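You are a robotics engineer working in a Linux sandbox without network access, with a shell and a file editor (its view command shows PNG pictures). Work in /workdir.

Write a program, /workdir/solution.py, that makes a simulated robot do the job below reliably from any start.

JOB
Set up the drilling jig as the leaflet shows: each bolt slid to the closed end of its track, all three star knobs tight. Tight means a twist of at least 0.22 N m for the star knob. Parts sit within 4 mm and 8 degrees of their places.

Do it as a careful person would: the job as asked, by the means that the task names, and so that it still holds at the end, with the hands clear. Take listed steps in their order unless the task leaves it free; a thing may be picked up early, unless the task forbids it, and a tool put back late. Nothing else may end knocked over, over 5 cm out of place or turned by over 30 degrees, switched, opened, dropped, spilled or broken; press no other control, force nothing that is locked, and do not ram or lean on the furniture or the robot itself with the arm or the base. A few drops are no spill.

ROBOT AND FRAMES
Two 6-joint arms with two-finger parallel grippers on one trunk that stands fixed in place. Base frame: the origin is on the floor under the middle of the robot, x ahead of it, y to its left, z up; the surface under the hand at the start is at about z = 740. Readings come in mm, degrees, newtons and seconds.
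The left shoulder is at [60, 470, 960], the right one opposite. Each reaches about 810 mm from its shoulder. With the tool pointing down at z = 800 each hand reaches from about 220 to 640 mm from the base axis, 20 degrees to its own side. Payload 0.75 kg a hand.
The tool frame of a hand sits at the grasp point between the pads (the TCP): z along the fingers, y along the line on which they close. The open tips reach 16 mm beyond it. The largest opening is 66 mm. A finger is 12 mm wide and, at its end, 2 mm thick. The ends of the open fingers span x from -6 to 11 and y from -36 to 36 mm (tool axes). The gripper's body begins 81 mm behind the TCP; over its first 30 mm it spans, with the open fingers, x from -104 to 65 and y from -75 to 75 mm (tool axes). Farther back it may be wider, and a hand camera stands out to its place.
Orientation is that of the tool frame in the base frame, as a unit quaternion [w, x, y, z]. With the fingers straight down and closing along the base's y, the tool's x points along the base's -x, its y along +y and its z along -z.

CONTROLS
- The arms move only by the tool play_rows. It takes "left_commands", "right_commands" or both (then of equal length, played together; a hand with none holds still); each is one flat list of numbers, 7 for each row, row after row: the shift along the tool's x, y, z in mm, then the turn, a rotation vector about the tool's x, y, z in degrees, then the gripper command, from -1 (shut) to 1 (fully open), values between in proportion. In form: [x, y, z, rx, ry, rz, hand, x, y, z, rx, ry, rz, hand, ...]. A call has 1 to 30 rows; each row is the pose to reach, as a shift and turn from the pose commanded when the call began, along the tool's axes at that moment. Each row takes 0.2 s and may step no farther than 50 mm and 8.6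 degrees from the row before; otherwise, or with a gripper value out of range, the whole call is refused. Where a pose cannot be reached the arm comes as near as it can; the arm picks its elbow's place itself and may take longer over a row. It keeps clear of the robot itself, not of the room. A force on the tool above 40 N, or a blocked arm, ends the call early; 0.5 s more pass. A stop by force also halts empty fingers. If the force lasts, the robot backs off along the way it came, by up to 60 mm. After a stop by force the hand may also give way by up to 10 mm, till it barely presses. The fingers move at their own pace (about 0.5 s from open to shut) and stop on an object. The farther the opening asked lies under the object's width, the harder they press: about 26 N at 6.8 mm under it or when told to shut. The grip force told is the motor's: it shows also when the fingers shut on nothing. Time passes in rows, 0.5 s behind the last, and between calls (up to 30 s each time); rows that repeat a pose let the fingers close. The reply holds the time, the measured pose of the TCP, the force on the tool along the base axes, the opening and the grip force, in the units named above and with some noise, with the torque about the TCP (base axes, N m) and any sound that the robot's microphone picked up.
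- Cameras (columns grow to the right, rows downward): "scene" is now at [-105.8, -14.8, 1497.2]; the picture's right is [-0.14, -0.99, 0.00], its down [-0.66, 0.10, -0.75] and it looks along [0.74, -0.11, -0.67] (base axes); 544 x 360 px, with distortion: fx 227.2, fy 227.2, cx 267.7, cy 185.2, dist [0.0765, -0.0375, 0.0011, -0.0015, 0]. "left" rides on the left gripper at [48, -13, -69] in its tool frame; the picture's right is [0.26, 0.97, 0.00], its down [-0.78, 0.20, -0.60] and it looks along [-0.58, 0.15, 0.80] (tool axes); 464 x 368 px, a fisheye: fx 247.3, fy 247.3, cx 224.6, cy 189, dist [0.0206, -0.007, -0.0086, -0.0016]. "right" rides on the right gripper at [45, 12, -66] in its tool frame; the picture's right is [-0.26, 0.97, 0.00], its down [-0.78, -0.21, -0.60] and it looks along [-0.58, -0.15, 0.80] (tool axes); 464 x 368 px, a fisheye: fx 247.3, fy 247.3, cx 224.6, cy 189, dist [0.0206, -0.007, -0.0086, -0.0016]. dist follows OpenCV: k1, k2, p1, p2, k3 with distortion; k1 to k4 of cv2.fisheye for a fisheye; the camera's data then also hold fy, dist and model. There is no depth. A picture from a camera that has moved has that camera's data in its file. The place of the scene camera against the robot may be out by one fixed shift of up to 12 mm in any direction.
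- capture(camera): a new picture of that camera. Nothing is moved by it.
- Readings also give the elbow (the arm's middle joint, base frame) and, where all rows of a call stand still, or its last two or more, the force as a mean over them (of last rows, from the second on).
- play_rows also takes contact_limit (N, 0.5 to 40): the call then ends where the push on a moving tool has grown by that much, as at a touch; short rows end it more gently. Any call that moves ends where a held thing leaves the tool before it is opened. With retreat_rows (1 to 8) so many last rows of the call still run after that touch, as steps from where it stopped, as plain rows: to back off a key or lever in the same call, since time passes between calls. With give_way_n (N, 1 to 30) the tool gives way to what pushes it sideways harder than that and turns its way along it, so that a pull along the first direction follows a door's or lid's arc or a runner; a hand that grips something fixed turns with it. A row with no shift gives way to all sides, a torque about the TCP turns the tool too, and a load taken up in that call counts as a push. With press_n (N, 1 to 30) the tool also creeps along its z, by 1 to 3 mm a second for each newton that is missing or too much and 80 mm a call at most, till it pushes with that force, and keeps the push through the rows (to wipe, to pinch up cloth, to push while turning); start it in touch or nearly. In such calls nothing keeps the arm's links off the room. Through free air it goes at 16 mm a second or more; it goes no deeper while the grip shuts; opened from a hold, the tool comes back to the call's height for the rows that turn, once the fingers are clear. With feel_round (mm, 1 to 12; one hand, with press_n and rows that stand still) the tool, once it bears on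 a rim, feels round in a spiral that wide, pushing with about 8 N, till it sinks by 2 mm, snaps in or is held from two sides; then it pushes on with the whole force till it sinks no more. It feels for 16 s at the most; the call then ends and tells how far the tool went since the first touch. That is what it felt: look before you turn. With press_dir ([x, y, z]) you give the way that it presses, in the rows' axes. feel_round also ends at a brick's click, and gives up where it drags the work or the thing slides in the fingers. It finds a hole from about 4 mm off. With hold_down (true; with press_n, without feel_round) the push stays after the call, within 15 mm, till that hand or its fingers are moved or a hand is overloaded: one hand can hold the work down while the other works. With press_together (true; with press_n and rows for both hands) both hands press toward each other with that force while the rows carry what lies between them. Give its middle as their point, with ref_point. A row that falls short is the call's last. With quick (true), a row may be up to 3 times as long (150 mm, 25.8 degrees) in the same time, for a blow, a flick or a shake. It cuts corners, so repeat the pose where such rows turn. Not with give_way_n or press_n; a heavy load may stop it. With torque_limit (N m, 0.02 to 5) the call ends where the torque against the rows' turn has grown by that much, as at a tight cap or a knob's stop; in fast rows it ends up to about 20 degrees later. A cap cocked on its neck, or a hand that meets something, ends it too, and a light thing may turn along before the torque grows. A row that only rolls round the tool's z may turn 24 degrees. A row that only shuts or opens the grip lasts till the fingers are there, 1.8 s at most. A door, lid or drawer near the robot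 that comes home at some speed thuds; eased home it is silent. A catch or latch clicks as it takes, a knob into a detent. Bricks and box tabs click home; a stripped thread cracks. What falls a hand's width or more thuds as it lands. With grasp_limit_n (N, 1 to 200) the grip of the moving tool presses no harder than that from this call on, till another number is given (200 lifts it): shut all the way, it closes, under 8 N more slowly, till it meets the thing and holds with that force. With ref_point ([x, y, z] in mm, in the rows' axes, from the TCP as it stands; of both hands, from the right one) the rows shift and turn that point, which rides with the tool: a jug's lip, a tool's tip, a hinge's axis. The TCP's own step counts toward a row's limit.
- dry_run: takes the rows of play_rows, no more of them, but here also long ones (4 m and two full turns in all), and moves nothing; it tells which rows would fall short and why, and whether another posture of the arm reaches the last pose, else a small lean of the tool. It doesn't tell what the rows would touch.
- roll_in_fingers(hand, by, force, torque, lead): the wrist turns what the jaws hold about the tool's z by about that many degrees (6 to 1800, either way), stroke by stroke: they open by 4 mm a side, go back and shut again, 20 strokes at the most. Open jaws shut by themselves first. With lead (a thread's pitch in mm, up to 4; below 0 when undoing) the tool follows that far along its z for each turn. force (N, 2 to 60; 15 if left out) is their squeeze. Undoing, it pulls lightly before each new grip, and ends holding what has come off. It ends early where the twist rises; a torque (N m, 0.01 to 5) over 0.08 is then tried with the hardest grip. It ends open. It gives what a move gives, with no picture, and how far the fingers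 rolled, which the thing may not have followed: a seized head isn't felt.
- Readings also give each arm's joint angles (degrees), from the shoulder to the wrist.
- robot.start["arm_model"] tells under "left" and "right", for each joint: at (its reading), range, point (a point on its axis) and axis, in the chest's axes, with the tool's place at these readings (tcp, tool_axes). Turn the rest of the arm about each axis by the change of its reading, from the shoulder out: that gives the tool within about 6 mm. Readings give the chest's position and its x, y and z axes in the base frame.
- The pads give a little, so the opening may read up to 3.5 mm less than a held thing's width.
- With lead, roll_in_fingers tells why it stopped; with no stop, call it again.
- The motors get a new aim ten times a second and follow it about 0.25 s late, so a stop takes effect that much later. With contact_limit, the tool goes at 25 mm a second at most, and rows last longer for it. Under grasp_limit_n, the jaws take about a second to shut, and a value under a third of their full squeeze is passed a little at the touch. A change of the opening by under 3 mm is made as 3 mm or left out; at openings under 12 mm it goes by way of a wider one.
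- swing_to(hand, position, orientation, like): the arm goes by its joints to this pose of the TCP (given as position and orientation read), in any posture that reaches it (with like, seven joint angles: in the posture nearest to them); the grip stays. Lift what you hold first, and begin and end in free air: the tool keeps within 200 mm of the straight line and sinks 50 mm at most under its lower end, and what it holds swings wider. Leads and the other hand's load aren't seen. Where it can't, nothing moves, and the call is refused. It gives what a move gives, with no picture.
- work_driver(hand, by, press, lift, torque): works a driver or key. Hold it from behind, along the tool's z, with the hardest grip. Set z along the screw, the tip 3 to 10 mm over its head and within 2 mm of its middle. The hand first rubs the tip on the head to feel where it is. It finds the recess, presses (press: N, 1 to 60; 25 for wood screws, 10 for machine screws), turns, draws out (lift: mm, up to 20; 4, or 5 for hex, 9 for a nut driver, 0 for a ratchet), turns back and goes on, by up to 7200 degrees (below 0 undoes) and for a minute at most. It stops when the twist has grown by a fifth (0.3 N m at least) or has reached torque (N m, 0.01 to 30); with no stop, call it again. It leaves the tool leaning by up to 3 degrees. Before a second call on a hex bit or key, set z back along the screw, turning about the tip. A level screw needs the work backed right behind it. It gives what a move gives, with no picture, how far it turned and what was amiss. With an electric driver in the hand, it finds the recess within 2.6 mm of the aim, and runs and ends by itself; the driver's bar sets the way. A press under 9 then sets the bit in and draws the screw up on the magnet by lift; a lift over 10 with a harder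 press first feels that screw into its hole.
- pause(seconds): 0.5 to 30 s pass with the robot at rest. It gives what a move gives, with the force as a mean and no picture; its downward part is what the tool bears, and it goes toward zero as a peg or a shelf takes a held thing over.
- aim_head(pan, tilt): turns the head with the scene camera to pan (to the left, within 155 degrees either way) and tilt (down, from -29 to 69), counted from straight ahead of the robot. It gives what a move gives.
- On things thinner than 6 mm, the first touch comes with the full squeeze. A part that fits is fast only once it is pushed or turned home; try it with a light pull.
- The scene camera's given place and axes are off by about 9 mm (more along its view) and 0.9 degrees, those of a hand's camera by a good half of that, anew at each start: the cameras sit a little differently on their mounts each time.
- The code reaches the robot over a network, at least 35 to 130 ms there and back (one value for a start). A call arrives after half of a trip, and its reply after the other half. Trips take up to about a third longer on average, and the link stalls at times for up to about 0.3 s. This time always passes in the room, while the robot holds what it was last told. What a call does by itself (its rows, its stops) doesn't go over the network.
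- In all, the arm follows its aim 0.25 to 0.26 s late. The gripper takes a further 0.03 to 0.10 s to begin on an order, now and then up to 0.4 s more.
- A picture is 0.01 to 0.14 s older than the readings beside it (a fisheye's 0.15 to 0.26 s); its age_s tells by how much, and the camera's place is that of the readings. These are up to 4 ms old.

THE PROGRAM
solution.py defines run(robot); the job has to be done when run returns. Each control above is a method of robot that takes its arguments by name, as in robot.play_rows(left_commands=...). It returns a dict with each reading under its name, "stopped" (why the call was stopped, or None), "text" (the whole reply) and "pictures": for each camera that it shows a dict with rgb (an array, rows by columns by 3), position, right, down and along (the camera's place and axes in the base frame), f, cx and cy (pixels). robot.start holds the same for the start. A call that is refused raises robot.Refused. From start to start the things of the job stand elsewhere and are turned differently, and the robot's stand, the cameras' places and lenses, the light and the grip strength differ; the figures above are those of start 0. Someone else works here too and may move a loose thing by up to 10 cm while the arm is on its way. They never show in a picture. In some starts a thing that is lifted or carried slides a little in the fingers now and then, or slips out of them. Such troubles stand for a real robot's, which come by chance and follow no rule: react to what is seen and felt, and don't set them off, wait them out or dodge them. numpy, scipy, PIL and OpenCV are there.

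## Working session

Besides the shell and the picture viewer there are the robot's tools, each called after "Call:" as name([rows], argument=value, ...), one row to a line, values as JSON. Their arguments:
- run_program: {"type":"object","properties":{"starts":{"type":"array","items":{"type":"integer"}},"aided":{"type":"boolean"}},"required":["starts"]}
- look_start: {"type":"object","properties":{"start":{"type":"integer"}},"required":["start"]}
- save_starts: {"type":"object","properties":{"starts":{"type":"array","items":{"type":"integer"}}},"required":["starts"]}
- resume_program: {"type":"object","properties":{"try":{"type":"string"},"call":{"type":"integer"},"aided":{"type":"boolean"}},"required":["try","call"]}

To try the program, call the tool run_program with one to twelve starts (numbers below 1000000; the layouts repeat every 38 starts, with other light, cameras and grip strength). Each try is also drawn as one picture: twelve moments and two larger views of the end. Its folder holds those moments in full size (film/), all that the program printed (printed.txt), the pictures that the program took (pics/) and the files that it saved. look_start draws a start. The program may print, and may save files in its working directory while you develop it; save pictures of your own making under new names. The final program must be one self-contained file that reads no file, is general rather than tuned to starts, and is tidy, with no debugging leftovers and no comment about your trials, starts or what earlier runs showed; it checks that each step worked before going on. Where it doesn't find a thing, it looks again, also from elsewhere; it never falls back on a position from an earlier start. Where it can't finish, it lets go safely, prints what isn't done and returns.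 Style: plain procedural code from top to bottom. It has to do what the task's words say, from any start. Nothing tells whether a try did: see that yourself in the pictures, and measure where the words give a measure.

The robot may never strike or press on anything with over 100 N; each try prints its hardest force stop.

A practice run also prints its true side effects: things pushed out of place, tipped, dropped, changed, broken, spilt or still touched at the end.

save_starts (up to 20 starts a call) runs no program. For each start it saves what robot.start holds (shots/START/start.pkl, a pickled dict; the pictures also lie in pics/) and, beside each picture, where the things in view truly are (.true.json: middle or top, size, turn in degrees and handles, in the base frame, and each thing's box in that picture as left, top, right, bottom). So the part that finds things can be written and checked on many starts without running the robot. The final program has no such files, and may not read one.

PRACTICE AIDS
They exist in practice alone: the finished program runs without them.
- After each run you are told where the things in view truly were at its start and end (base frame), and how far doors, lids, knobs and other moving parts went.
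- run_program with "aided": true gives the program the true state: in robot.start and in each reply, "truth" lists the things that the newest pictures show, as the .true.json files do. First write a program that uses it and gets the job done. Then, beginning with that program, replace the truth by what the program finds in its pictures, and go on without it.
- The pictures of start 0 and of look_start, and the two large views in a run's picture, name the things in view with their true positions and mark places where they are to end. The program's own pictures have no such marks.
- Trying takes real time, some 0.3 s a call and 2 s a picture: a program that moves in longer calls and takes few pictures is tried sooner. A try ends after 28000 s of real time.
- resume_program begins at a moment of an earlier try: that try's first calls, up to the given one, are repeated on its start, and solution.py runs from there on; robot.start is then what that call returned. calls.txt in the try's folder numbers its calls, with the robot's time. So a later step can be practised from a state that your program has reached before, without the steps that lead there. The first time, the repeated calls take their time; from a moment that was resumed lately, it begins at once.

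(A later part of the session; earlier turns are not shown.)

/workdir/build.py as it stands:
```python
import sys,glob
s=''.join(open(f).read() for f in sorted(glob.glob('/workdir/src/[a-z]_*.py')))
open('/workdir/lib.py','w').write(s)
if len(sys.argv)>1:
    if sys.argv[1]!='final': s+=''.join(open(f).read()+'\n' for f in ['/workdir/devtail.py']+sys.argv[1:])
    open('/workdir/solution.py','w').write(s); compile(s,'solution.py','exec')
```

```bash
cd /workdir; grep -A25 CRASH runs/033_start12/notes.txt | tail -15; wc -l src/*.py; cat src/j_fitting.py
```

```text
    r = inner(*a, **k)
  File "solution.py", line 2114, in do_step
    step['place'](cell, fetch(cell, step), step)
    ~~~~~~~~~~~~~^^^^^^^^^^^^^^^^^^^^^^^^^^^^^^^
  File "solution.py", line 1848, in enter_track
    inside = work_in(cell, arm, step, gate)
  File "solution.py", line 1804, in work_in
    feed_in(arm, gate, 26 if depth > 11 else max(depth, 3.5) + 6, level)
    ~~~~~~~^^^^^^^^^^^^^^^^^^^^^^^^^^^^^^^^^^^^^^^^^^^^^^^^^^^^^^^^^^^^^
  File "solution.py", line 1790, in feed_in
    jog(arm, gate, -descend * np.clip(0.6 + (height - level) / 6, 0.6, 1.2) * UP, -0.7 * side, 2.6 - lead, -yaw)
                   ^^^^^^^^
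TypeError: The numpy boolean negative, the `-` operator, is not supported, use the `~` operator or the logical_not function instead.

[133 249s] cpu 26.45
   143 src/a_geometry.py
   182 src/b_models.py
    93 src/b_parts.py
   210 src/c_vision.py
   232 src/d_motion.py
   107 src/e_calibration.py
   193 src/f_survey.py
   161 src/g_plan.py
   214 src/h_handling.py
    63 src/i_base.py
   419 src/j_fitting.py
    36 src/k_steps.py
    97 src/z_run.py
  2150 total
# ---------------------------------------------------------------- fitting the parts

PECKS = [(0, 0, 0), (0, 0, 0), (1.6, 0, 0), (-1.6, 0, 0), (0, 1.6, 0), (0, -1.6, 0), (0, 0, 0.9), (0, 0, -0.9)]
WIGGLE = np.r_[np.c_[circle(3, 8), np.tile([1, 1, -1, -1], 2)], np.zeros((1, 3))]


def see_jig(cell, view):
    """The pose of the base as one close view has it, and as the fence and the stop imply it once they are on."""
    jig = dict.fromkeys(('base', 'fence', 'stop'), see_base(cell, view))
    fence, stop = fitted(cell, 'fence'), fitted(cell, 'stop')
    if fence:
        spread, reaches = [1.2, 1.5, 0.4, 0.2, 0.2, 0.7], (5, 3, 2, 2)
        jig['base'] = refine([view], BASE, jig['base'], spread, reaches, screens=screens_of(cell))['pose']
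        fit = refine([view], KINDS['fence'], jig['fence'] @ SEATS['fence'], spread, reaches, screens=screens_of(cell, fence))
        jig['fence'] = jig['stop'] = fit['pose'] @ inv(SEATS['fence'])
        say('   fence', gap(jig['base'] @ SEATS['fence'], fit['pose']), fit['match']); overlay(view, 'fence', fit['pose'])
    if stop:
        fit = refine([view], KINDS['stop'], jig['fence'] @ SEATS['stop'], [3, 1, 0.8, 0.5, 0.5, 2], (10, 7, 5, 3, 2, 2),
                     screens=screens_of(cell, stop))
        if fit['match'] > 0.3:
            jig['stop'] = fit['pose'] @ inv(SEATS['stop'])
        say('   stop', gap(jig['fence'] @ SEATS['stop'], fit['pose']), fit['match']); overlay(view, 'stop', fit['pose'])
    return jig


def best_way(cell, arm, step):
    """The way of a step, with the held part turned to the twin that suits the arm and its camera best."""
    ways = step['way'] @ KINDS[step['kind']]['twins'][:, None]
    tools = cell['base'] @ ways @ arm['grip']
    cost = tool_costs(arm, tools, arm['span'] + 8, terrain(height_map(cell, others(cell)))).max(1)
    if not np.isfinite(cost.min()):
        raise Trouble(f"{step['name']} cannot be fitted as it is held")
    return ways[(cost + 2 * poor_view(ways[:, 0] @ arm['grip'], step['camera'])).argmin()]


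def sight(cell, arm, step):
    """Look at the held part and the jig together; return the jig's pose as what bears the part implies it."""
    view = snap(arm)
    see_load(arm, view)
    return see_jig(cell, view)[step['on']]


def sink(arm, goal, point, height):
    """Lower the held part to a height over the goal, with a wiggle where it is held up; tell whether it got there."""
    wiggles = 0
    for _ in range(14):
        off = offset(tool(arm), goal, point)
        say('  sink', off, pressing(arm, point))
        if off[2] < height:
            return True
        if pressing(arm, point) < 3.5:
            trim(arm, goal, point, int(height < 0 < off[2]))
            ease(arm, -2.5 * UP)
        elif wiggles < 2:
            swivel(arm, point, WIGGLE)
            wiggles += 1
        else:
            break
    return False


def thread_on(cell, arm, step):
    """Lower the held part until it has passed the rim of its pocket or the tip of its bolt; return the tool's pose at the seat."""
    seat = best_way(cell, arm, step)[-1]
    go(cell, arm, cell['base'] @ shift(z=step['rim'] + 22) @ seat @ arm['grip'], rest=2)
    jig, middle = sight(cell, arm, step), spot(seat, *step['point'])
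    for x, y, yaw in PECKS:
        rim = shift(*middle + 0.5 * step['toward']) @ flat(x, y, yaw, step['rim']) @ shift(*-middle) @ seat
        poise(arm, jig @ shift(z=4.5) @ rim @ arm['grip'], spot(inv(arm['grip']), *step['point']))
        jig = sight(cell, arm, step)
        goal, point = jig @ rim @ arm['grip'], spot(inv(arm['grip']), *step['point'])
        say(' hover', x, y, yaw, offset(tool(arm), goal, point))
        if norm(offset(tool(arm), goal, point)[:2]) < 3.5:
            trim(arm, goal, point)
            if sink(arm, goal, point, -4.5):
                return jig @ shift(*1.5 * step['toward']) @ seat @ arm['grip'], point
        ease(arm, (8 + pressing(arm, point)) * UP)
    raise Trouble(f"{step['name']} does not go on")


def lay_in(cell, arm, step):
    """Lower the insert into its pocket, or the fence or the stop over the bolts."""
    goal, point = thread_on(cell, arm, step)
    for height in (12, 0):
        if offset(aimed(arm), goal, point)[2] > height:
            trim(arm, goal, point, 1)
            ease(arm, (height - 1.5 - offset(aimed(arm), goal, point)[2]) * UP)
    sink(arm, goal, point, 2.2)
    step['part'] = arm['load']
    let_go(arm, arm['span'] + 10, 'fitted')
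    step['part']['pose'] = nearest_twin(step['kind'], cell['base'] @ step['seat'], step['part']['pose'])


def see_fitted(cell, view, part, guesses, shifts, spread):
    """Find a fitted part among some guessed poses and shifts."""
    fit = search([view], KINDS[part['kind']], guesses, shifts, 1.2, spread, 4, (8, 6, 4, 3, 2, 2), screens_of(cell, part))
    overlay(view, part['kind'], fit['pose'])
    return fit


def give_up_on(cell, step, fit, reason):
    """Take a part that is not in its place for a loose or a lost one, so that the step is begun anew."""
    if fit['match'] > 0.5:
        step['part'].update(pose=fit['pose'], state='loose')
    else:
        lose(cell, step['part'])
    step['part'] = None
    raise Trouble(f"{step['name']} {reason}")


def check_seat(cell, step):
    """See that a part lies flat on its seat."""
    view = look_at(cell, centre(step['part']), 190)[1]
    seat = see_jig(cell, view)[step['on']] @ step['seat']
    fit = see_fitted(cell, view, step['part'], [seat], np.zeros((1, 3)), [3, 3, 3, 3, 3, 3])
    off = gap(seat, fit['pose'])
    say(' seat', off, fit['match'])
    if fit['match'] < 0.25 or abs(off[2]) > 3.5 or norm(off[3:5]) > 5 or norm(off[:2]) > 9:
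        give_up_on(cell, step, fit, 'does not lie on its seat')


# ---------------------------------------------------------------- the bolts

NOSE, LIGHT_GRIP = shift(y=11), 2.5
SHAKE = np.array([[1 / 3, 0.8, 2], [2 / 3, 0, -2], [1, -0.8, 2], [1, 0, -2], [1, 0, 0]])


def see_standing(cell, arm, guess, reach, angle):
    """Find a bolt that stands on the base, within some reach and angle of a guess."""
    view = snap(arm)
    base = see_base(cell, view)
    pose = base @ flat(*spot(inv(base) @ guess, z=20)[:2], heading(inv(base) @ guess), BASE_TOP)
    poses = [pose @ turn('z', yaw) for yaw in span(angle, angle / 5)]
    fit = search([view], KINDS['bolt'], poses, lattice(span(reach, 1), span(reach, 1), [0]), 1.2,
                 [2, 2, 0.1, 1, 0.5, angle / 2], 4, (6, 4, 3, 2, 2))
    say(' stood', gap(pose, fit['pose']), fit['match'], 'w', arm['width']); overlay(view, 'bolt', fit['pose'])
    return fit['pose'] if fit['match'] > 0.25 else pose


def stand_up(cell, arm, step):
    """Stand the held bolt on the base and grip it anew: it is then upright, its head has been seen, and the base tells its height."""
    stand, bolt = step['way'][0], arm['load']
    go(cell, arm, shift(z=18) @ cell['base'] @ stand @ arm['grip'], rest=2)
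    view = snap(arm)
    see_load(arm, view)
    goal = see_base(cell, view) @ stand @ arm['grip']
    glide(arm, shift(z=4) @ goal, step=6, rest=1)
    lower(arm, goal, spot(inv(arm['grip'])), -7)
    bolt.update(pose=tool(arm) @ inv(arm['grip']), state='loose')
    arm['load'] = None
    set_fingers(arm, 44)
    bolt['pose'] = see_standing(cell, arm, bolt['pose'], 4, 25)
    glide(arm, bolt['pose'] @ arm['hold'], step=4, rest=1)
    trim(arm, bolt['pose'] @ arm['hold'], (PAD_X, 0, 10), 2)
    set_fingers(arm, 0)
    if not holding(arm):
        raise Trouble('the bolt has fallen over')
    arm['load'], bolt['state'] = bolt, 'held'
    bolt['pose'] = see_standing(cell, arm, bolt['pose'], 2, 1)
    arm['grip'] = inv(bolt['pose']) @ tool(arm)


def nose_at(gate, pose, arm):
    """How far the front of the held bolt's head is beside, inside and above a track's mouth, and how it is turned."""
    return gap(gate, pose @ inv(arm['grip']) @ NOSE)[[0, 1, 2, 5]]


def jog(arm, gate, way, side, ahead, yaw):
    """Move the lightly held bolt a little along the mouth's axes, by the arm and by the wrist, and shake it."""
    moves = SHAKE[:, :1] * [side, ahead, yaw] + np.insert(SHAKE[:, 1:], 1, 0, 1)
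    feed(arm, spot(inv(arm['grip']) @ NOSE), gate[:3, :3] @ way, moves @ turn('z', heading(gate))[:3, :3].T, grasp_limit_n=LIGHT_GRIP)


def feed_in(arm, gate, until, level):
    """Lean the head on the end of its track, let it down until it slips in, and follow it.

    The base may slide rather than hold the head up, so above a level the head is let down in any case.
    """
    depth, halts = -99, 0
    log = []
    for _ in range(24):
        before = depth
        _, depth, height, _ = nose_at(gate, tool(arm), arm)
        side, lead, _, yaw = nose_at(gate, slack(arm), arm) - [0, depth, 0, 0]
        log.append('%.1f/%.1f(%.1f)' % (depth, height, lead))
        held_up = depth < before + 0.8 and height > (-2 if depth < 6.5 else 0.5)
        descend = depth < 10 and (held_up or height > level)
        halts = halts + 1 if depth < before + 0.3 and not descend else 0
        if depth > until or halts > 3:
            break
        if depth < 10:
            jog(arm, gate, -descend * np.clip(0.6 + (height - level) / 6, 0.6, 1.2) * UP, -0.7 * side, 2.6 - lead, -yaw)
        else:
            jog(arm, gate, [0, np.clip(5 - lead, 0, 5), -np.clip(height, -1, 1) / 2], -0.7 * side, 0, -yaw)
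    say(' FEED', *log, 'w', arm['width'])


def see_mouth(cell, arm, step):
    return see_jig(cell, snap(arm))[step['on']] @ step['way'][-1] @ NOSE


def work_in(cell, arm, step, gate):
    """Feed the bolt in, with a look now and then at how far it has really got; tell whether it is in."""
    depth, level = 0, 1.5
    for _ in range(7):
        feed_in(arm, gate, 26 if depth > 11 else max(depth, 3.5) + 6, level)
        gate = see_mouth(cell, arm, step)
        _, depth, height, _ = nose_at(gate, tool(arm), arm)
        say(' NOSE', nose_at(gate, tool(arm), arm))
        level = 1.5 if depth > 6.5 else min(height - 1.2, 1.5)
        too_low, jammed = depth < 7 and height < -1.7, arm['width'] > 8.3 and height < 2
        if depth > 20 or too_low or jammed:
            break
    return depth > 14 and abs(height) < 5.5


def back_out(cell, arm, step):
    """Draw the bolt out of the mouth again; tell whether it came free."""
    gate = cell['base'] @ step['way'][-1] @ NOSE
    for _ in range(3):
        for _ in range(8):
            depth = nose_at(gate, tool(arm), arm)[1]
            side, aim, _, yaw = nose_at(gate, slack(arm), arm)
            if depth < -4:
                break
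            jog(arm, gate, [0, -np.clip(6 + aim - depth, 0, 6), 0], -0.7 * side, 0, -yaw)
        gate = see_mouth(cell, arm, step)
        say(' BACK', nose_at(gate, tool(arm), arm))
        if nose_at(gate, tool(arm), arm)[1] < -1:
            set_fingers(arm, 0)
            return holding(arm)
    return False


def enter_track(cell, arm, step):
    """Slip a bolt's head into the open end of its track."""
    twin = inv(step['way'][0]) @ best_way(cell, arm, step)[0]
    arm.update(grip=twin @ arm['grip'], hold=twin @ arm['hold'])
    for _ in range(5):
        stand_up(cell, arm, step)
        gate, carry = cell['base'] @ step['way'][-1] @ NOSE, turn('x', -1.5) @ inv(NOSE) @ arm['grip']
        point = spot(inv(carry))
        go(cell, arm, gate @ shift(0, -4, 19) @ carry)
        poise(arm, gate @ shift(0, -4, 8) @ carry, point)
        gate = see_mouth(cell, arm, step)
        trim(arm, gate @ shift(y=-2) @ carry, point)
        lower(arm, gate @ carry, point, 3.2)
        trim(arm, gate @ shift(y=0.5) @ carry, point, 1)
        try:
            inside = work_in(cell, arm, step, gate)
        except Trouble:
            inside = False
        if inside or not back_out(cell, arm, step):
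            step['part'] = arm['load']
            let_go(arm, 24, 'fitted')
            return
    raise Trouble(f"{step['name']} does not enter its track")


def find_in_track(cell, arm, step):
    """See how far a bolt in its track is from the closed end, looking from elsewhere too if it does not show at once."""
    seat, bolt, view = step['seat'], step['part'], snap(arm)
    guess, track = spot(inv(cell['base'] @ seat) @ bolt['pose'])[1], np.arange(2, 8 - step['length'], -3)
    for next_look in (guess, track[-1], track.mean(), None):
        jig = see_jig(cell, view)[step['on']]
        screens = screens_of(cell, bolt) + [planes @ inv(cell['base']) for planes in BASE['solids']]
        for places, needed in ((track[np.abs(track - guess) < 10], 0.22), (track, 0.38)):
            fit = max((refine([view], KINDS['bolt'], jig @ seat @ shift(y=y), [0.7, 2, 0.7, 2.5, 1, 1], (5, 3, 2, 2), screens=screens)
                       for y in places), key=lambda fit: fit['across'][1])
            say(' in track', gap(jig @ seat, fit['pose']), fit['across'][1]); overlay(view, 'bolt', fit['pose'])
            if fit['across'][1] > needed:
                y = spot(inv(jig @ seat) @ fit['pose'])[1]
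                bolt['pose'] = cell['base'] @ seat @ shift(y=y)
                return -y
        if next_look is not None:
            view = look_at(cell, spot(cell['base'] @ seat, 0, next_look, 20), 170, arm, spot(view['eye']))[1]
    give_up_on(cell, step, {'match': 0}, 'is not in its track')


def push_home(cell, step):
    """Push a bolt along its track, low on its shank and with the inside of one finger, so that it cannot bind."""
    seat, bolt = step['seat'], step['part']
    left = norm(spot(bolt['pose']) - spot(cell['base'] @ seat))
    land = terrain(height_map(cell, others(cell, bolt)))
    costs = np.array([pushing_costs(cell[side], step, cell['base'], left + 8, land) for side in SIDES])
    costs += [[0.5 * (norm(spot(tool(cell[side])) - spot(bolt['pose'])) > 150)] for side in SIDES]
    a, k = np.unravel_index(costs.argmin(), costs.shape)
    say('push', a, costs.min(), 180 - tilt(PUSHES[k]))
    if not np.isfinite(costs[a, k]):
        raise Trouble(f"{step['name']} cannot be reached")
    arm = cell[list(SIDES)[a]]

    def at(to_go, height=0):
        return jig @ seat @ shift(0, -to_go, height) @ PUSHES[k]

    for attempt in range(5):
        jig, arm['opening'] = cell['base'], PUSH_OPENING
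        go(cell, arm, at(left + 10, 38), rest=2)
        left = find_in_track(cell, arm, step)
        if left < 1.2 + 0.35 * attempt:
            return
        jig, arm['opening'] = cell['base'], PUSH_OPENING
        if norm(spot(tool(arm)) - spot(at(left + 10, 38))) > 15:
            go(cell, arm, at(left + 10, 38), rest=2)
            jig = see_jig(cell, snap(arm))[step['on']]
        poise(arm, at(left + 9, 0.5), (0, 0, 16))
        for to_go in np.linspace(left, 4, 2 + int(left / 45)):
            glide(arm, at(to_go), step=7, rest=1)
        jig = see_jig(cell, snap(arm))[step['on']]
        for to_go in (0, -2, -3):
            trim(arm, at(to_go), (0, 0, 16), 1)
        glide(arm, at(8, 2), step=8)
        bolt['pose'], left = cell['base'] @ seat, 0
    raise Trouble(f"{step['name']} does not reach the end of its track")


# ---------------------------------------------------------------- the knobs

ROLL_LIMIT, TWIST, KNOB_OPENING = 166.0, 0.33, 56.0
KNOB_HOLD = shift(z=KNOB_HEIGHT + 1) @ DOWN


def start_knob(cell, arm, step):
    """Set a knob on its bolt and, pressing lightly, turn it as far as the wrist goes, so that the thread takes."""
    goal, point = thread_on(cell, arm, step)
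    ease(arm, -np.clip(offset(aimed(arm), goal, point)[2] - 4.5, 0, 4) * UP)
    say(' pressing', offset(tool(arm), goal, point), pressing(arm, point), arm['q'][5])
    roll(arm, ROLL_LIMIT)
    step['part'] = arm['load']
    step['part'].update(pose=tool(arm) @ inv(arm['grip']), state='fitted')
    arm['load'] = None
    set_fingers(arm, KNOB_OPENING)


def see_knob(cell, view, step, reach):
    """Look for a knob on its bolt, within some reach of the track's end; return the fit, the seat and the height over it."""
    jig = see_jig(cell, view)
    seat = jig[step['on']] @ step['seat']
    guesses = [seat @ shift(z=z) @ turn('z', yaw) for z in (0, 3.5, 7) for yaw in range(0, 60, 6)]
    shifts = np.outer(np.arange(0, -reach, -2), seat[:3, :3] @ step['toward'])
    fit = see_fitted(cell, view, step['part'], guesses, shifts, belief(seat, (0, 0, 30), [2, 2, 3, 1.5, 1.5, 8]))
    off = gap(seat, fit['pose'])
    say(' knob', off, fit['match'], gap(jig[step['track']] @ step['seat'], fit['pose'])[:2])
    fit['on bolt'] = fit['match'] > 0.3 and abs(np.cross(off[:3], step['toward'])[2]) < 6 and off[2] < 11
    if fit['on bolt']:
        step['part']['pose'] = fit['pose']
    return fit, jig[step['track']] @ step['seat'], off[2]


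def face_jig(cell, arm):
    """Turn the hand so that its camera looks toward the middle of the jig."""
    turns = np.arange(-ROLL_LIMIT, ROLL_LIMIT, 10)
    tools = inv(cell['base']) @ tool(arm) @ np.array([turn('z', angle - arm['q'][5]) for angle in turns])
    roll(arm, turns[(turns / 1000 - tools[:, :2, 0] @ unit(tools[0, :2, 3])).argmin()])


def return_to_knob(cell, step):
    """See whether a knob sits on its bolt, and bring an open hand over it."""
    eye = None
    for second_look in (False, True):
        view = look_at(cell, spot(cell['base'] @ step['seat'], z=25), 170, None, eye)[1]
        fit, eye = see_knob(cell, view, step, 40)[0], spot(view['eye'])
        if fit['on bolt']:
            break
        if second_look:
            give_up_on(cell, step, fit, 'is not on its bolt')
    holds = flat(*spot(fit['pose'])[:2], 0, spot(step['seat'])[2] + TABLE) @ KINDS['knob']['twins'] @ KNOB_HOLD
    arm = min((cell[side] for side in SIDES), key=lambda arm: strain(arm, holds).min())
    if not np.isfinite(strain(arm, holds).min()):
        raise Trouble(f"{step['name']} cannot be reached")
    arm['opening'] = KNOB_OPENING
    go(cell, arm, shift(z=25) @ holds[strain(arm, holds).argmin()], rest=2)
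    return arm


def tighten(cell, step):
    """Turn a knob stroke by stroke until it is tight, drawing its bolt toward the closed end all the while."""
    knob = step['part']
    arm = min((cell[side] for side in SIDES), key=lambda arm: norm(spot(tool(arm)) - centre(knob)))
    if norm(spot(tool(arm)) - spot(knob['pose'] @ KNOB_HOLD)) > 15:
        arm = return_to_knob(cell, step)
    tight, idle, loosened, toward = False, [], 0, cell['base'][:3, :3] @ step['toward']
    for _ in range(20):
        face_jig(cell, arm)
        fit, seat, height = see_knob(cell, snap(arm), step, 7 + norm((spot(knob['pose']) - spot(cell['base'] @ step['seat']))[:2]))
        if not fit['on bolt']:
            raise Trouble(f"{step['name']} is not seen under the hand")
        to_go = (spot(seat) - spot(knob['pose'])) @ toward
        if tight and height < 3 and to_go < 2.2 + 0.6 * loosened:
            let_go(arm, KNOB_OPENING)
            return
        axis = spot(knob['pose'], z=30) + np.clip(to_go + 0.7, 0.7, 3.5) * toward
        holds = flat(*axis[:2], heading(knob['pose']), seat[2, 3] + 1) @ KINDS['knob']['twins'] @ KNOB_HOLD
        angles = joints_for(arm, holds)[:, 5]
        first = (np.where(np.abs(angles) < ROLL_LIMIT, angles if tight else -angles, -999)).argmax()
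        idle.append(abs(roll(arm, angles[first])))
        if norm(offset(tool(arm), holds[first], (0, 0, 8)) * [1, 1, 1, 2, 2, 0]) > 4:
            glide(arm, holds[first], step=6, rest=1)
        trim(arm, holds[first], (0, 0, 8), 2)
        say('  hold', offset(tool(arm), holds[first], (0, 0, 8)), 'to go', to_go, 'idle', idle[-1])
        set_fingers(arm, 0)
        if arm['width'] < 30:
            raise Trouble(f"{step['name']} is not between the fingers")
        if tight:
            roll(arm, angles[first] - 150)
            tight, loosened = False, loosened + 1
        else:
            twist = roll(arm, ROLL_LIMIT - 25, 21 if height > 2 else 13, torque_limit=0.18) - np.median(idle)
            say('  stroke', arm['q'][5], twist, arm['width'])
            for k in range(9 * bool(arm['reply']['stopped'])):
                twist = roll(arm, min(arm['aim'][5] + 4, ROLL_LIMIT + 4), rest=2) - np.median(idle)
                say('  twist', arm['q'][5], twist, arm['width'])
                if twist > TWIST + 0.05 or (k > 2 and twist < 0.1):
                    break
            tight = twist > TWIST
        set_fingers(arm, KNOB_OPENING)
    raise Trouble(f"{step['name']} does not get tight")
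```

```bash
cd /workdir; sed -i 's/jog(arm, gate, -descend \* np.clip(0.6 + (height - level) \/ 6, 0.6, 1.2) \* UP,/jog(arm, gate, -UP * descend * np.clip(0.6 + (height - level) \/ 6, 0.6, 1.2),/' src/j_fitting.py; grep -n "descend" src/j_fitting.py; python build.py x8.py; cat x8.py; cat src/d_motion.py
```

```text
187:        descend = depth < 10 and (held_up or height > level)
188:        halts = halts + 1 if depth < before + 0.3 and not descend else 0
192:            jog(arm, gate, -UP * descend * np.clip(0.6 + (height - level) / 6, 0.6, 1.2), -0.7 * side, 2.6 - lead, -yaw)
def rel_truth(cell):
    b=true_of('jig base',spot(cell['base']))
    if not b: return
    for flip in (0,180):
        B=flat(*b['centre'][:2],b['yaw']+flip)
        if abs(wrap(heading(B)-heading(cell['base'])))<90: break
    say('   true',*['%s %s %d %d;'%(t['name'].split()[1],np.round(p).astype(int),round(wrap(t['yaw']-heading(B))),t['tilt']) for t in DEV['truth'] for p in [spot(inv(B),*t['centre'])] if t['name'] in NAMES.values() and abs(p[0])<170 and abs(p[1])<130])
def _d0(cell,step): checkpoint(cell,'%d'%DEV['n']); say('STEP',step['name'])
spy('do_step',lambda r,m,cell,step: rel_truth(cell),_d0)
def _f(r,m,cell,step): checkpoint(cell,'%d'%DEV['n'])
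spy('fetch',_f)
def _su(r,m,cell,arm,step):
    tb=true_of('track bolt',spot(tool(arm))); tB=true_of('jig base',spot(cell['base']))
    if tb and tB: say(' yerr',wrap(tb['yaw']-tB['yaw']-heading(inv(cell['base'])@tool(arm)@inv(arm['grip'])),90),'tilt',tb['tilt'],'at',spot(inv(arm['grip']),z=15),'lean',180-tilt(tool(arm)),'elbow',arm['q'][2],'head',heading(inv(cell['base'])@tool(arm)))
spy('stand_up',_su)
_print=print
def print(*a,**k):
    _print(*a,**k)
    if not k: say('PRINT',*a)
_work=work
def work(cell,steps):
    cell['steps']=steps
    try: _work(cell,steps)
    except Exception: say('CRASH',traceback.format_exc())
    say('cpu',time.process_time()-DEV['t0'])
_run=run
def run(robot): _run(Logged(robot))
# ---------------------------------------------------------------- moving an arm

FRICTION = np.array([0.25, 0.6, 0.4, 0.03, 0.03, 0.08])
MOST_SAG = np.array([3, 5, 5, 3, 4, 1])
ROLL_END = 172.5


def read_pose(reply, side):
    w, x, y, z = reply[side + '_orientation']
    pose = shift(*reply[side + '_position'])
    pose[:3, :3] = Rotation.from_quat([x, y, z, w]).as_matrix()
    return pose


def new_arm(robot, side):
    pose = read_pose(robot.start, side)
    q = inverse(side, pose)
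    return {'robot': robot, 'side': side, 'errors': np.zeros(9), 'command': pose, 'q': q, 'aim': q,
            'way': np.zeros(6), 'sag': np.zeros(6), 'friction': FRICTION.copy(), 'opening': FULL_WIDTH,
            'width': robot.start[side + '_width'], 'reply': robot.start, 'load': None, 'mount': None, 'adrift': False,
            'given_mount': inv(pose) @ given_place(robot.start['pictures'][side])}


def tool(arm):
    return true_pose(arm['side'], arm['errors'], arm['q'])


def aimed(arm):
    """Where the tool would be if nothing held it back."""
    return true_pose(arm['side'], arm['errors'], arm['aim'])


def note(arm, reply):
    arm['reply'], arm['width'] = reply, reply[arm['side'] + '_width']
    arm['q'] = inverse(arm['side'], read_pose(reply, arm['side']))


def resume(arm):
    """After a stop the command is where the arm is, but for a roll that shows at the next free move."""
    arm.update(aim=arm['q'], way=np.zeros(6), sag=np.zeros(6), command=forward(arm['side'], arm['q']), adrift=True)


def drive(arm, path, free=True, pace=(45.0, 8.0), rest=0, **options):
    """Play a path of joint angles, leading each joint by what its sag and friction will hold back.

    In free air the lag that remains at the end corrects the estimates of both.
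    """
    side, before, old_way = arm['side'], arm['q'], arm['way']
    poses = [arm['command']]
    for q in path:
        q = np.r_[q[:5], np.clip(arm['aim'][5] + wrap(q[5] - arm['aim'][5]), -ROLL_END, ROLL_END)]
        arm['way'] = np.where(np.abs(q - arm['aim']) > 0.01, np.sign(q - arm['aim']), arm['way'])
        arm['aim'] = q
        pose = forward(side, q + arm['sag'] + arm['way'] * arm['friction'])
        step = gap(poses[-1], pose)
        poses += between(poses[-1], pose, 1 + int(max(norm(step[:3]) / pace[0], norm(step[3:]) / pace[1])))
    poses = poses[1:] + poses[-1:] * rest
    for first in range(0, len(poses), 30):
        rows = [[*gap(arm['command'], pose), 2 * arm['opening'] / FULL_WIDTH - 1] for pose in poses[first:first + 30]]
        reply = arm['robot'].play_rows(**{side + '_commands': [float(v) for v in np.ravel(rows)]}, **options)
        arm['command'] = poses[first:first + 30][-1]
        note(arm, reply)
        if reply['stopped']:
            resume(arm)
            if 'torque_limit' in options and 'torque' in reply['stopped']:
                return
            raise Trouble(f"the {side} arm was stopped ({reply['stopped']})")
    if free and np.abs(arm['aim'] - arm['q']).max() > 3: say('  LATE', arm['aim'] - arm['q'], arm['sag'], len(poses))
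    if free:
        if arm['adrift']:
            arm['command'] = arm['command'] @ turn('z', arm['q'][5] - arm['aim'][5])
            arm.update(aim=np.r_[arm['aim'][:5], arm['q'][5]], adrift=False)
        if norm(gap(aimed(arm), tool(arm)) / [40, 40, 40, 9, 9, 9]) > 1:
            resume(arm)
            raise Trouble(f'the {side} arm did not get where it was sent')
        late = np.clip(arm['aim'] - arm['q'], -2, 2)
        turned_back = (arm['way'] * old_way < 0) & (norm((arm['q'] - before)[:3]) < 4)
        share = 0.35 * turned_back * np.clip(late, -0.5, 0.5)
        arm['friction'] = np.clip(arm['friction'] + share * arm['way'], 0.5 * FRICTION, 1.7 * FRICTION)
        arm['sag'] = np.clip(arm['sag'] + late - share, -MOST_SAG, MOST_SAG)
        arm['aim'] = arm['q']


def glide(arm, goal, step=15.0, **options):
    """Move the tool along a straight line."""
    start = aimed(arm)
    way = gap(start, goal)
    path = between(start, goal, 1 + int(max(norm(way[:3]) / step, norm(way[3:]) / 6)))
    drive(arm, joints_for(arm, np.array(path)), **options)


def settle(arm, goal, point=(0, 0, 0), within=(2.0, 4.0)):
    """Bring a point that rides with the tool near to where the goal pose has it, sideways and in height."""
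    for _ in range(4):
        now = tool(arm)
        miss, askew = spot(goal, *point) - spot(now, *point), norm(gap(now, goal)[3:])
        if norm(miss[:2]) < within[0] and abs(miss[2]) < within[1] and askew < 1.2:
            break
        q = joints_for(arm, goal)
        drive(arm, [np.where(np.abs(q - arm['q']) > [0.08, 0.15, 0.2, 0.25, 0.25, 0.25], q, arm['q'])])


def offset(pose, goal, point):
    """How far a point that rides with a pose is from where the goal has it, and the turn, along the room's axes."""
    return np.r_[spot(pose, *point) - spot(goal, *point), goal[:3, :3] @ gap(goal, pose)[3:]]


def ease(arm, way, step=3.0, free=False, **options):
    """Shift the tool's aim by a short way along the room's axes."""
    glide(arm, shift(*way) @ aimed(arm), step, free=free, **options)


def wrist_turns(arm, point, moves):
    """The turns of the joints that shift a point of the tool by x and y and turn it about the upright, with the wrist alone."""
    now = tool(arm)
    rates = [offset(true_pose(arm['side'], arm['errors'], arm['q'] + step), now, point)[[0, 1, 5]] for step in np.eye(6)[3:]]
    return np.array(moves) @ inv(rates) @ np.eye(6)[3:]


def swivel(arm, point, moves):
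    """Make small moves with the wrist, which does not stick."""
    drive(arm, arm['aim'] + wrist_turns(arm, point, moves), free=False)


def slack(arm):
    """Where the tool would be if nothing held its wrist back."""
    return true_pose(arm['side'], arm['errors'], np.r_[arm['q'][:3], arm['aim'][3:]])


def feed(arm, point, way, moves, **options):
    """Shift the tool's aim by a short way while the wrist makes small moves."""
    path = joints_for(arm, np.array(between(aimed(arm), shift(*way) @ aimed(arm), len(moves))))
    drive(arm, path + wrist_turns(arm, point, moves), free=False, **options)


def trim(arm, goal, point, tries=3):
    """Line a point of the tool up with a pose, at whatever height it is."""
    for _ in range(tries):
        off = offset(tool(arm), goal, point)
        if norm(off[:2]) < 0.4 and abs(off[5]) < 0.3:
            break
        swivel(arm, point, [-off[[0, 1, 5]]])


def poise(arm, goal, point):
    """Come straight down on a pose, so that the joints are set for going on downward."""
    glide(arm, shift(z=10) @ goal, step=8, rest=1)
    settle(arm, shift(z=10) @ goal, point)
    ease(arm, -offset(tool(arm), goal, point)[2] * UP, free=True)
    trim(arm, goal, point, 1)


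def pressing(arm, point):
    """How far under a point of the tool its aim lies; each millimetre makes about two newtons."""
    return offset(tool(arm), aimed(arm), point)[2]


def lower(arm, goal, point, height):
    """Come down to a height over the goal in ever shorter steps, or until the tool is held up.

    The large joints are then relieved of their lead, so that their friction holds them fast.
    """
    for _ in range(12):
        over = offset(tool(arm), goal, point)[2] - height
        if over < 0.3 or pressing(arm, point) > 3.5:
            break
        ease(arm, -min(0.25 + 0.5 * over, 2.5) * UP)
    arm.update(aim=np.r_[arm['q'][:3], arm['aim'][3:]], way=arm['way'] * [0, 0, 0, 1, 1, 1])
    drive(arm, [arm['aim']], free=False)


def roll(arm, angle, speed=21.0, **options):
    """Turn the last joint alone to an angle; return the twist that the tool meets there."""
    drive(arm, np.linspace(arm['aim'], np.r_[arm['aim'][:5], angle], 2 + int(abs(angle - arm['aim'][5]) / 110))[1:],
          free=False, pace=(45.0, speed), **options)
    return arm['reply'][arm['side'] + '_ft_torque'][2]


def reachable(arm, pose):
    """The pose, drawn in toward the shoulder if the wrist could not get that far."""
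    wrist = spot(pose, z=-HAND) - shoulder(arm['side']) - arm['errors'][6:]
    excess = norm(wrist[:2]) - np.sqrt(595.0 ** 2 - wrist[2] ** 2)
    return shift(*-max(excess, 0) * unit(wrist[:2])) @ pose


def sweep_of(arm, start, goal):
    """The tool's poses when the joints turn evenly from one pose to another."""
    first, last = joints_for(arm, np.array([start, goal]))
    count = 2 + int(max(np.abs(last - first).max() / 7, norm(spot(goal) - spot(start)) / 30))
    return np.array([true_pose(arm['side'], arm['errors'], q) for q in np.linspace(first, last, count + 1)])


def travel(arm, goal, height, **options):
    """Go up to a height, over to the goal by the joints, and down to it."""
    start = tool(arm)
    ends = [reachable(arm, shift(z=max(height - pose[2, 3], 0)) @ pose) for pose in (start, goal)]
    path = between(start, ends[0], 1 + int(norm(spot(ends[0]) - spot(start)) / 20))
    way = sweep_of(arm, *ends)
    for pose, level in zip(way[1:], np.linspace(ends[0][2, 3], ends[1][2, 3], len(way))[1:]):
        path.append(reachable(arm, shift(z=max(level - pose[2, 3], 0)) @ pose))
    path += between(ends[1], goal, 1 + int(norm(spot(ends[1]) - spot(goal)) / 20))
    path = joints_for(arm, np.array(path))
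    path[:, 3:] = np.clip(path[:, 3:], JOINT_LOW[3:] - 4, JOINT_HIGH[3:] + 4)
    drive(arm, path, **options)


def set_fingers(arm, opening):
    if opening == arm['opening'] and abs(arm['width'] - opening) < 2:
        return
    arm['opening'] = float(opening)
    row = [0.0] * 6 + [2 * arm['opening'] / FULL_WIDTH - 1]
    note(arm, arm['robot'].play_rows(**{arm['side'] + '_commands': row}, grasp_limit_n=200))


def park(arm):
    home = shift(330, 470 * SIDES[arm['side']], 960) @ DOWN
    if norm(spot(tool(arm)) - spot(home)) > 40:
        travel(arm, home, 930)


def snap(arm):
    """A view from the hand's camera."""
    side = arm['side']
    picture = arm['robot'].capture(camera=side)['pictures'][side]
    arm['q'] = inverse(side, given_place(picture) @ inv(arm['given_mount']))
    view = develop(picture, None if arm['mount'] is None else tool(arm) @ arm['mount'])
    view['q'], view['tool'] = arm['q'], tool(arm)
    if arm['mount'] is not None:
        mask_fingers(view, arm['mount'], arm['width'])
    return view
```

Call:
run_program(starts=[12,13], aided=true)

```text
start 12: the program ran to its end; ended at 522 s after 321 calls; force stops 0; side effects: none; picture: runs/034_start12/film.png
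truly, at the start (base frame, mm): jig base middle [476.0, -71.0, 753.0], turned -27.0 degrees; backing insert middle [490.0, -435.0, 754.0], turned -136.0 degrees; jig fence middle [492.0, -321.0, 765.0], turned 178.0 degrees; fence stop middle [612.0, -440.0, 760.0], turned 49.0 degrees; track bolt middle [369.0, 223.0, 745.0], turned -179.0 degrees; track bolt middle [501.0, 166.0, 769.0], turned -25.0 degrees; track bolt middle [620.0, 292.0, 760.0], turned -149.0 degrees; star knob middle [448.0, 354.0, 758.0], turned 172.0 degrees; star knob middle [515.0, 224.0, 767.0], turned -158.0 degrees; star knob middle [590.0, 248.0, 767.0], turned 90.0 degrees; knob board middle [515.0, 210.0, 744.0], turned -90.0 degrees; fence board middle [491.0, -371.0, 761.0], turned -92.0 degrees
truly, at the end (base frame, mm): jig base middle [419.0, -74.0, 753.0], turned -65.0 degrees; backing insert middle [389.0, -111.0, 760.0], turned -154.0 degrees; jig fence middle [465.0, -51.0, 801.0], turned -63.0 degrees; fence stop middle [612.0, -440.0, 760.0], turned 49.0 degrees; track bolt middle [369.0, 223.0, 745.0], turned -179.0 degrees; track bolt middle [438.0, 46.0, 779.0], turned -65.0 degrees; track bolt middle [524.0, -135.0, 778.0], turned 115.0 degrees; star knob middle [448.0, 354.0, 758.0], turned 172.0 degrees; star knob middle [515.0, 224.0, 767.0], turned -158.0 degrees; star knob middle [590.0, 248.0, 767.0], turned 90.0 degrees; fence board middle [491.0, -371.0, 761.0], turned -92.0 degrees; knob board middle [515.0, 210.0, 744.0], turned -90.0 degrees
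Trouble: the fence does not lie on its seat
Trouble: the first bolt cannot be reached
Trouble: the first bolt cannot be reached
Trouble: the first bolt cannot be reached
Trouble: the first bolt cannot be reached
Trouble: the first bolt cannot be reached
Trouble: the first bolt cannot be reached
Trouble: the first bolt cannot be reached
Trouble: the first bolt cannot be reached
Trouble: the first bolt cannot be reached
Trouble: the first bolt cannot be reached
Trouble: the first bolt cannot be reached
Trouble: the first bolt cannot be reached
Trouble: the first bolt cannot be reached
Trouble: the first bolt cannot be reached
Trouble: the first bolt cannot be reached
Not done: the first bolt, the second bolt, the fence, the first knob, the second knob, the third bolt, the stop, the third knob

start 13: the program ran to its end; ended at 707 s after 395 calls; force stops 14, the hardest at 40 N; side effects: none; picture: runs/034_start13/film.png
truly, at the start (base frame, mm): jig base middle [527.0, 29.0, 753.0], turned 89.0 degrees; backing insert middle [409.0, -343.0, 754.0], turned -40.0 degrees; jig fence middle [500.0, -219.0, 765.0], turned -180.0 degrees; fence stop middle [402.0, -437.0, 751.0], turned 145.0 degrees; track bolt middle [421.0, 284.0, 769.0], turned 101.0 degrees; track bolt middle [500.0, 295.0, 769.0], turned -143.0 degrees; track bolt middle [590.0, 273.0, 769.0], turned -90.0 degrees; star knob middle [347.0, 342.0, 758.0], turned 60.0 degrees; star knob middle [471.0, 348.0, 767.0], turned 44.0 degrees; star knob middle [602.0, 374.0, 767.0], turned -87.0 degrees; fence board middle [500.0, -270.0, 761.0], turned -90.0 degrees; knob board middle [515.0, 310.0, 744.0], turned -90.0 degrees
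truly, at the end (base frame, mm): jig base middle [339.0, 57.0, 752.0], turned 79.0 degrees; backing insert middle [383.0, 68.0, 761.0], turned -11.0 degrees; jig fence middle [500.0, -219.0, 765.0], turned -180.0 degrees; fence stop middle [402.0, -437.0, 751.0], turned 145.0 degrees; track bolt middle [421.0, 284.0, 769.0], turned 101.0 degrees; track bolt middle [451.0, -76.0, 745.0], turned 176.0 degrees; track bolt middle [590.0, 273.0, 769.0], turned -90.0 degrees; star knob middle [347.0, 342.0, 758.0], turned 60.0 degrees; star knob middle [471.0, 348.0, 767.0], turned 44.0 degrees; star knob middle [602.0, 374.0, 767.0], turned -87.0 degrees; knob board middle [515.0, 310.0, 744.0], turned -90.0 degrees; fence board middle [500.0, -270.0, 761.0], turned -90.0 degrees
w the measured one)
Trouble: the left arm was stopped (stopped in row 5 (left hand): the force on the tool passed its limit at 40 N (the readings are from after the stop); the commanded pose is now the measured one)
Trouble: the left arm was stopped (stopped in row 6 (left hand): the force on the tool passed its limit at 40 N (the readings are from after the stop); the commanded pose is now the measured one)
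Trouble: the left arm was stopped (stopped in row 6 (left hand): the force on the tool passed its limit at 40 N (the readings are from after the stop); the commanded pose is now the measured one)
Trouble: the left arm was stopped (stopped in row 6 (left hand): the force on the tool passed its limit at 40 N (the readings are from after the stop); the commanded pose is now the measured one)
Trouble: the left arm was stopped (stopped in row 6 (left hand): the force on the tool passed its limit at 40 N (the readings are from after the stop); the commanded pose is now the measured one)
Trouble: the left arm was stopped (stopped in row 6 (left hand): the force on the tool passed its limit at 40 N (the readings are from after the stop); the commanded pose is now the measured one)
Trouble: the left arm was stopped (stopped in row 6 (left hand): the force on the tool passed its limit at 40 N (the readings are from after the stop); the commanded pose is now the measured one)
Trouble: the left arm was stopped (stopped in row 6 (left hand): the force on the tool passed its limit at 40 N (the readings are from after the stop); the commanded pose is now the measured one)
Trouble: the left arm was stopped (stopped in row 6 (left hand): the force on the tool passed its limit at 40 N (the readings are from after the stop); the commanded pose is now the measured one)
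Trouble: the left arm was stopped (stopped in row 6 (left hand): the force on the tool passed its limit at 40 N (the readings are from after the stop); the commanded pose is now the measured one)
Trouble: the left arm was stopped (stopped in row 6 (left hand): the force on the tool passed its limit at 40 N (the readings are from after the stop); the commanded pose is now the measured one)
Trouble: the left arm was stopped (stopped in row 6 (left hand): the force on the tool passed its limit at 40 N (the readings are from after the stop); the commanded pose is now the measured one)
Not done: the first bolt, the second bolt, the fence, the first knob, the second knob, the third bolt, the stop, the third knob
```

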